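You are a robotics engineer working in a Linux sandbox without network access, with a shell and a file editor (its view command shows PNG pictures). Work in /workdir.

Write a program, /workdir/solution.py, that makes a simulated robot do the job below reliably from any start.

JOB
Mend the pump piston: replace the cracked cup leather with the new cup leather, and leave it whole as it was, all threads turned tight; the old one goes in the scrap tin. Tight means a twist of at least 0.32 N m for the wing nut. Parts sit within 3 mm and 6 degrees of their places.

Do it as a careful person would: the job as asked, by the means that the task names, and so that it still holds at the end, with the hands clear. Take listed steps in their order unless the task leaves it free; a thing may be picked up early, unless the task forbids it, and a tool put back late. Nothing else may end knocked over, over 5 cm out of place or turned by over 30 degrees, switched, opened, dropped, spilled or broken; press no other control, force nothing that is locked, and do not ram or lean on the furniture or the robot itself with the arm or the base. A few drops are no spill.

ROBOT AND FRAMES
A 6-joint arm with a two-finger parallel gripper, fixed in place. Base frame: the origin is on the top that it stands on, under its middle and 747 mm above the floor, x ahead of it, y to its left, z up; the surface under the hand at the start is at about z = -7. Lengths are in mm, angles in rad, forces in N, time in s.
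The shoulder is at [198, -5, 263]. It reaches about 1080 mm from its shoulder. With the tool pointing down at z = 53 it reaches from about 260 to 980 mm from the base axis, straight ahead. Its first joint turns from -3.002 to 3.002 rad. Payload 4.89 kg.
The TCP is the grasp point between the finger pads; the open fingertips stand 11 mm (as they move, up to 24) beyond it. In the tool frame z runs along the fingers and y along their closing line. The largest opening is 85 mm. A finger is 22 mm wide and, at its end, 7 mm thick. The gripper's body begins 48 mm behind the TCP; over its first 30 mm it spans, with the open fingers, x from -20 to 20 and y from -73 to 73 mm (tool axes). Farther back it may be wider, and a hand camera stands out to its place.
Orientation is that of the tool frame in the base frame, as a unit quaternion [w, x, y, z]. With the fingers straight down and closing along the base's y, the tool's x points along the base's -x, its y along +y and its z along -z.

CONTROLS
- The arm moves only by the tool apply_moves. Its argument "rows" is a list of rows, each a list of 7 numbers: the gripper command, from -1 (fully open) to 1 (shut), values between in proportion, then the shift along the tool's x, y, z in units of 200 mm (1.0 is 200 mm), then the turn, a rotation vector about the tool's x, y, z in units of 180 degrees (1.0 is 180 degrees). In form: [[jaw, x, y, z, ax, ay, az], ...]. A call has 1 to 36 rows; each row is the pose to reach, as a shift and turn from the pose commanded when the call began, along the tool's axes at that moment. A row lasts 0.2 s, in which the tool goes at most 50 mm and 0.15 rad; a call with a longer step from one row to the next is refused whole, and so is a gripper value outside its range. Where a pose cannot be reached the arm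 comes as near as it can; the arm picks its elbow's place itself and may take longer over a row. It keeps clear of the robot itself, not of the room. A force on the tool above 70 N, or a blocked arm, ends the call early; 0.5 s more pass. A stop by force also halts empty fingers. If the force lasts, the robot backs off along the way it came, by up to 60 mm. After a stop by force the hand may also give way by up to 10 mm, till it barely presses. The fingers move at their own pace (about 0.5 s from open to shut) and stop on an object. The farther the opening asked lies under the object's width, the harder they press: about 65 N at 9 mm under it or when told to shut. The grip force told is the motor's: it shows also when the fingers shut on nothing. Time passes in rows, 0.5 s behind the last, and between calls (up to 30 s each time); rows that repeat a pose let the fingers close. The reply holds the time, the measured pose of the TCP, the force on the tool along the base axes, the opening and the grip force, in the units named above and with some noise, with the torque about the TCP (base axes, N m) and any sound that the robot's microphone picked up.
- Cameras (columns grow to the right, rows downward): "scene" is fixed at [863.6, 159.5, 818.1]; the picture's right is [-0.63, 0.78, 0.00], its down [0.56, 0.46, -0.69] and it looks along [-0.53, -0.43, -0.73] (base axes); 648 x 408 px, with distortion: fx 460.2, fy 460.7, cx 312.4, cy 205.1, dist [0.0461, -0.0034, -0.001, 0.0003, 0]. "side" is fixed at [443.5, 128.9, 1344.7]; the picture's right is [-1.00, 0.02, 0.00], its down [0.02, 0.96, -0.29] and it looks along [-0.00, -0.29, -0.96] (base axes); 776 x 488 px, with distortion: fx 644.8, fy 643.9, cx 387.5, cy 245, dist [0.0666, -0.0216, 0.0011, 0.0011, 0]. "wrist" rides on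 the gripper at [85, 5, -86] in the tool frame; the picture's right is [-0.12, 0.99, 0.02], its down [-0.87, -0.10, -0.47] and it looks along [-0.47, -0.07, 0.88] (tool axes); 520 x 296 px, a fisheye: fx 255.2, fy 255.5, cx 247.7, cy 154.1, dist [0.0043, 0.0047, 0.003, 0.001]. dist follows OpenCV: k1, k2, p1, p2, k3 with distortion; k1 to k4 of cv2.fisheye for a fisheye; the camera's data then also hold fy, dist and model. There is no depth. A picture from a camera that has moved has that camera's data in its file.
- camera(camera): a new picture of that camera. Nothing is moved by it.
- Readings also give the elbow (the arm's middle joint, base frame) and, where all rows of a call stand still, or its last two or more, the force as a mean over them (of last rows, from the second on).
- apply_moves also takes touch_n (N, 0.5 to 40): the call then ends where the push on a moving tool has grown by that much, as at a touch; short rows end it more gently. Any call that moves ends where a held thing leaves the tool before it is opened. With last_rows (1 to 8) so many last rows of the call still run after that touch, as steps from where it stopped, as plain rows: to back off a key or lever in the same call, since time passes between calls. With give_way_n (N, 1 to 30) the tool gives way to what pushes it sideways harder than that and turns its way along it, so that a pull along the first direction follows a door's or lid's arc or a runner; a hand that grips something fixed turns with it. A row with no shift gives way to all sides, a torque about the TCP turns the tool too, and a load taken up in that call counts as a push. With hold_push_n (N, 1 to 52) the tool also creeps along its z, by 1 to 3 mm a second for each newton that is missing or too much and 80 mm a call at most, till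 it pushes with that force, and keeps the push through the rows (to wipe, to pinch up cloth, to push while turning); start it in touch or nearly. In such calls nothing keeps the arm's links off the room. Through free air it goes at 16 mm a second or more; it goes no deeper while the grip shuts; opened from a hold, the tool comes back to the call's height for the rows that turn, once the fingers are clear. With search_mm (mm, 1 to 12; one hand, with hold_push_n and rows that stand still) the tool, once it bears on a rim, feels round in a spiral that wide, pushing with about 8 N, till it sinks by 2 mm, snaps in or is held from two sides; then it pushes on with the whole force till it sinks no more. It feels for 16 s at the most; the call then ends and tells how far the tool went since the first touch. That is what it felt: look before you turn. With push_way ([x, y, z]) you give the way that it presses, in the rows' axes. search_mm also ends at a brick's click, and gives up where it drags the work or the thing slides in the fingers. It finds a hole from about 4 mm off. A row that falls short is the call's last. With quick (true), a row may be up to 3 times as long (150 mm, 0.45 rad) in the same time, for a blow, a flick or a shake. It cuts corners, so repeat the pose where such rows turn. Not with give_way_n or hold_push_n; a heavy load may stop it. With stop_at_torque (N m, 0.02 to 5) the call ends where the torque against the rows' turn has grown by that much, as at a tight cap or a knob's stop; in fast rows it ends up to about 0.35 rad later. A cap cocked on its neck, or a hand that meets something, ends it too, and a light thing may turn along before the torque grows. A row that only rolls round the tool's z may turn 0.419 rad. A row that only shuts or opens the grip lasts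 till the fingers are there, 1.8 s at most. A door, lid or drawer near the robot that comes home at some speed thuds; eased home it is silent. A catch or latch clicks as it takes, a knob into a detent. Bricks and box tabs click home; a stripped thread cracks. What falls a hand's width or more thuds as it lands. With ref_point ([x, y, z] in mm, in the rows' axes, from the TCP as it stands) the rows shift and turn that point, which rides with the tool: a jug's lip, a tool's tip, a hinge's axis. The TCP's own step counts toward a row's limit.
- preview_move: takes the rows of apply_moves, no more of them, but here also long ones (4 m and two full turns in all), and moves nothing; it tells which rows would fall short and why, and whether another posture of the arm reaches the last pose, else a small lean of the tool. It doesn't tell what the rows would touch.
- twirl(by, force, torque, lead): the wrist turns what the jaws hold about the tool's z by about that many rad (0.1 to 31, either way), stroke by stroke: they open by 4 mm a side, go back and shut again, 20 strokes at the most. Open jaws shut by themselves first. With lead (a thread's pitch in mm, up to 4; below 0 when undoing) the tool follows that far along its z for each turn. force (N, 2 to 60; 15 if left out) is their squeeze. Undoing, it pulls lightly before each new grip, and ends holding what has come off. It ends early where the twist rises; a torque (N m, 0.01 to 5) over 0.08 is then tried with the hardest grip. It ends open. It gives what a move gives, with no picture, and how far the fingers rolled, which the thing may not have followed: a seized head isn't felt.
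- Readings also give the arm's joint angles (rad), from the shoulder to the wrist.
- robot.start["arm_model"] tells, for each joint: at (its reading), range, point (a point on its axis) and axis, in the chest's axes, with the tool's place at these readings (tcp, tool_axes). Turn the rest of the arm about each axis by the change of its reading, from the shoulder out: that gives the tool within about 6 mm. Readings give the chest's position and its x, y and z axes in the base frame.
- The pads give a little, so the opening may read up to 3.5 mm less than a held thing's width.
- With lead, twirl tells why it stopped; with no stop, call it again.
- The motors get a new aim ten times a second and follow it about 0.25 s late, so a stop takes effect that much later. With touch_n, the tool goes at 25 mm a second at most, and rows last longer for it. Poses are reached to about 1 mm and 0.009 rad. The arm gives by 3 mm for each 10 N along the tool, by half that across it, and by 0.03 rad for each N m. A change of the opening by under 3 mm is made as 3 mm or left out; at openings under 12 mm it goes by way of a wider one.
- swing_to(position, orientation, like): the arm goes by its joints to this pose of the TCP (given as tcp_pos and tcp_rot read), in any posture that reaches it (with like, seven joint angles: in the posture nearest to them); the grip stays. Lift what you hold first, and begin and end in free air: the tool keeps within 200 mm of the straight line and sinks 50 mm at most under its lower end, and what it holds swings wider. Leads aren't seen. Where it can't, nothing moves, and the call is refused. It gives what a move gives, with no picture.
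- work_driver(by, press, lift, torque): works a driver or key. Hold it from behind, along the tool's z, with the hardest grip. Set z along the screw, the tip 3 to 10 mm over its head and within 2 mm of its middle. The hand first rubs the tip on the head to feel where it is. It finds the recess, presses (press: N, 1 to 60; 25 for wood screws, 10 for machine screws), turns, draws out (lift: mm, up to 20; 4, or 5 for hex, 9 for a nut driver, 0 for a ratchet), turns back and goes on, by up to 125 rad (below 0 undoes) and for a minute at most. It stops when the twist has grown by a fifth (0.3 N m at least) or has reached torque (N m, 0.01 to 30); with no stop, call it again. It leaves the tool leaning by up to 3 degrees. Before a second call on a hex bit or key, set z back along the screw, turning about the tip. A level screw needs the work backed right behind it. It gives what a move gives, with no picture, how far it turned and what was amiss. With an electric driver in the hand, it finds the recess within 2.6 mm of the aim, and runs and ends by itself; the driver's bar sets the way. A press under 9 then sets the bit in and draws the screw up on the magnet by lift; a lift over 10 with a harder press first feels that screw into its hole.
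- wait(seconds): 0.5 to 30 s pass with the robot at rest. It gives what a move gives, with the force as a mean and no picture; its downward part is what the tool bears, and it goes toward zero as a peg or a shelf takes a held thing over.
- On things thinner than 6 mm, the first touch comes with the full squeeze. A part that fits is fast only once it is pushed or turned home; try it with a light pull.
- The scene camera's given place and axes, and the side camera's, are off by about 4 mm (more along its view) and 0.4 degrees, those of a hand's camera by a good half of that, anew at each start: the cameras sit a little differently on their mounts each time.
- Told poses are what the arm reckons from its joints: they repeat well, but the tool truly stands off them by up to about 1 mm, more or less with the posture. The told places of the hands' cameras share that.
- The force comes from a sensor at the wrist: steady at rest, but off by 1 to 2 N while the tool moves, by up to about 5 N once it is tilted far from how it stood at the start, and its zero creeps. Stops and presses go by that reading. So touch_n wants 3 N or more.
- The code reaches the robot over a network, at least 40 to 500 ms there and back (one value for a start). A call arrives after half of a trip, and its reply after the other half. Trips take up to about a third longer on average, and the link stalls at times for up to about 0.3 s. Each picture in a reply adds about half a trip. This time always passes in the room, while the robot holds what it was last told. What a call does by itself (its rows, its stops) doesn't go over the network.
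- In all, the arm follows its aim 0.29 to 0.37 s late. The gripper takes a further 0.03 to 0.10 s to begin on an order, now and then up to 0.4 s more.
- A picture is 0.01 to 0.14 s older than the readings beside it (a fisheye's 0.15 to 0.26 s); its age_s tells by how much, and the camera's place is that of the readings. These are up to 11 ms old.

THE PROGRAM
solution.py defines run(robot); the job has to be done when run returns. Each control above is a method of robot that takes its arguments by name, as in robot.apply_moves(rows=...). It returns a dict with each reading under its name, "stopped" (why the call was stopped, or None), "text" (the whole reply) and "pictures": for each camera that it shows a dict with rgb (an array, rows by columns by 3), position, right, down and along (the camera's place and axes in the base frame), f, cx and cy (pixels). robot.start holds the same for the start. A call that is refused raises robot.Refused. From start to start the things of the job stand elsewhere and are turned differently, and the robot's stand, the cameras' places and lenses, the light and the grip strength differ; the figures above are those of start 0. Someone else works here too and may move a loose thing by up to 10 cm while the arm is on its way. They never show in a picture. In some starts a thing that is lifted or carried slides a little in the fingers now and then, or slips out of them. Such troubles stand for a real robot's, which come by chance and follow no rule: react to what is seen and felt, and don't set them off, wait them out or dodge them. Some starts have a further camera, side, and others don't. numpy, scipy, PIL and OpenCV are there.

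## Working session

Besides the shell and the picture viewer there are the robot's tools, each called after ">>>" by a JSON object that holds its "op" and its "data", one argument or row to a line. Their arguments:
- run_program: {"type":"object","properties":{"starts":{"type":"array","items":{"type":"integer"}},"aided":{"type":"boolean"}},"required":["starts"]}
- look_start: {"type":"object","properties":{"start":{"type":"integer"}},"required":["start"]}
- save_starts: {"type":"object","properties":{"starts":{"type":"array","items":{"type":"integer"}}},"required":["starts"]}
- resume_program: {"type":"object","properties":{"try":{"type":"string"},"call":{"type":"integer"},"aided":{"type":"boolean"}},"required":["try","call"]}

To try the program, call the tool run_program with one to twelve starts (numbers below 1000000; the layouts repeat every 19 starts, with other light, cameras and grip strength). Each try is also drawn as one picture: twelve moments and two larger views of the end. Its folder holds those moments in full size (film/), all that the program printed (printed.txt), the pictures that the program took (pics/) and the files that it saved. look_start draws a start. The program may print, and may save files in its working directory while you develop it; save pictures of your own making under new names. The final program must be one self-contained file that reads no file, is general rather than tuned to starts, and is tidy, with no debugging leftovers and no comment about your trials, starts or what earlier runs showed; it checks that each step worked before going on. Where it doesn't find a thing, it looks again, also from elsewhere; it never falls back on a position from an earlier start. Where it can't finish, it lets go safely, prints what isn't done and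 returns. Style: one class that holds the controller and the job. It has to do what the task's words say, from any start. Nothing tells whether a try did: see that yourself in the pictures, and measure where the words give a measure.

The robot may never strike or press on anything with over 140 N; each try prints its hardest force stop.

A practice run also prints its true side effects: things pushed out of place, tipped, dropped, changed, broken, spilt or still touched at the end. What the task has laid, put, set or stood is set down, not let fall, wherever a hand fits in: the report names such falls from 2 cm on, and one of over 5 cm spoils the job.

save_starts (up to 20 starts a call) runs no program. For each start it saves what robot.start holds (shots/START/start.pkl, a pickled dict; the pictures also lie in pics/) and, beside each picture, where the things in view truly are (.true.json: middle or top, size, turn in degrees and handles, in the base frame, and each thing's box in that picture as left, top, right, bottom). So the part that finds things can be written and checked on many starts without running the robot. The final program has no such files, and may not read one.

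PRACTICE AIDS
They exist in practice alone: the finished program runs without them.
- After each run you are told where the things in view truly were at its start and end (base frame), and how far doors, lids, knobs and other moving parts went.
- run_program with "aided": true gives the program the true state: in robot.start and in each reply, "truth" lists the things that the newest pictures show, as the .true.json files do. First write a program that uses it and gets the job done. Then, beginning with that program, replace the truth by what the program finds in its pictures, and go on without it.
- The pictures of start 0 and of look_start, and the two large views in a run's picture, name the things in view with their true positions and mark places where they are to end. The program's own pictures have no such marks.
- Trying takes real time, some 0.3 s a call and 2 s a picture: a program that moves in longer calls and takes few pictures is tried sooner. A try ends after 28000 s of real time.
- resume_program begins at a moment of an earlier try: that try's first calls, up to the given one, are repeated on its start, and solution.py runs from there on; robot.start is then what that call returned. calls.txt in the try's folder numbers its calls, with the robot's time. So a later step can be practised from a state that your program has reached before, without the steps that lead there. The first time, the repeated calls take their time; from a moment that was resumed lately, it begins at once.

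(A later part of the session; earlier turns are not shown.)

View /tmp/m97.png

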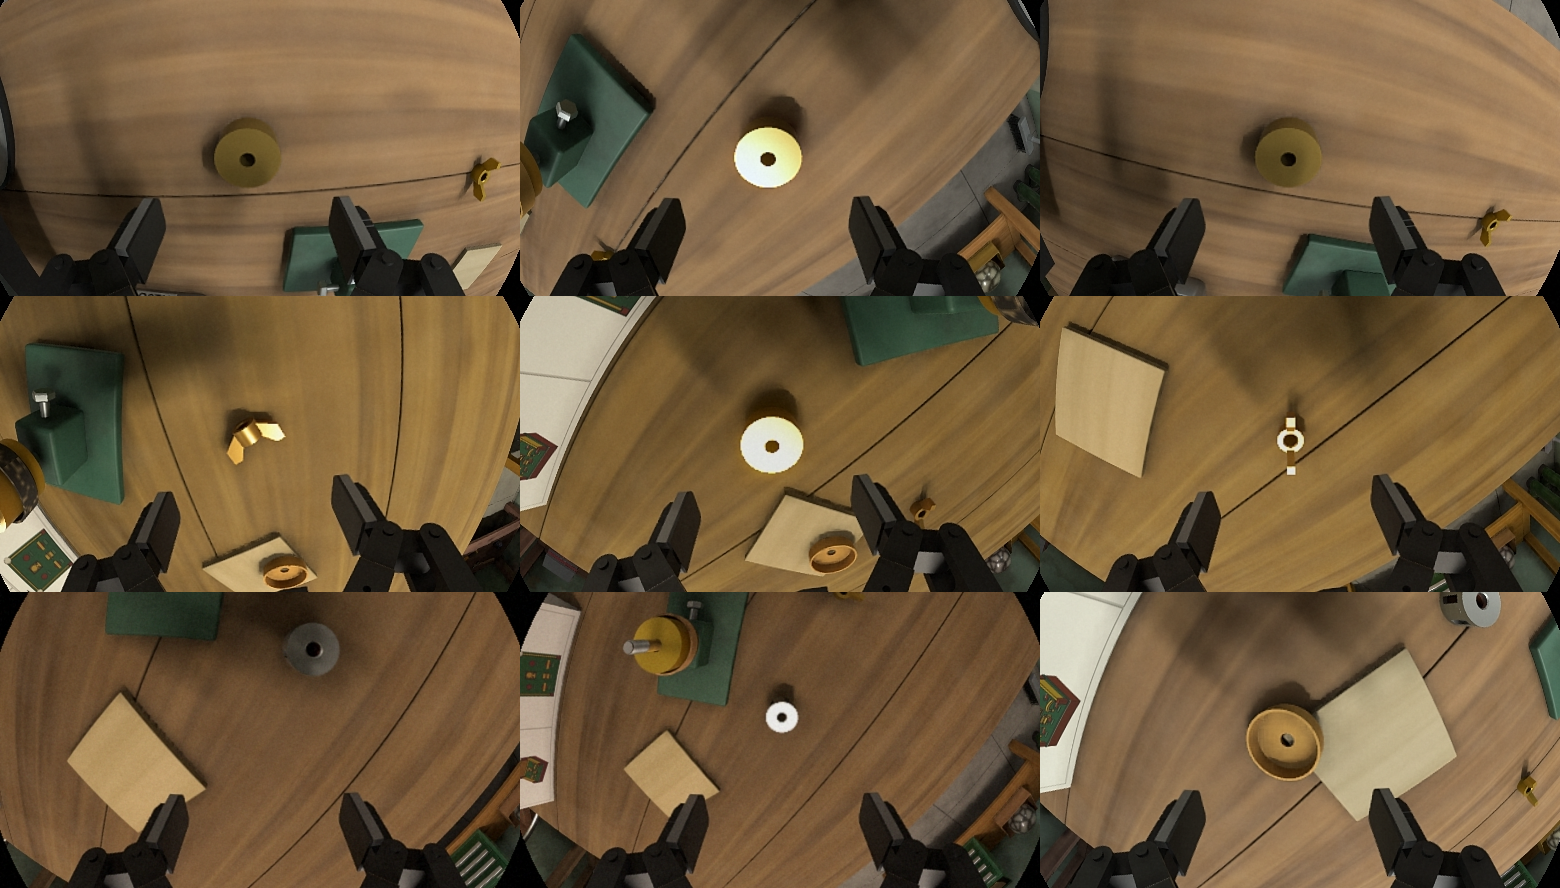

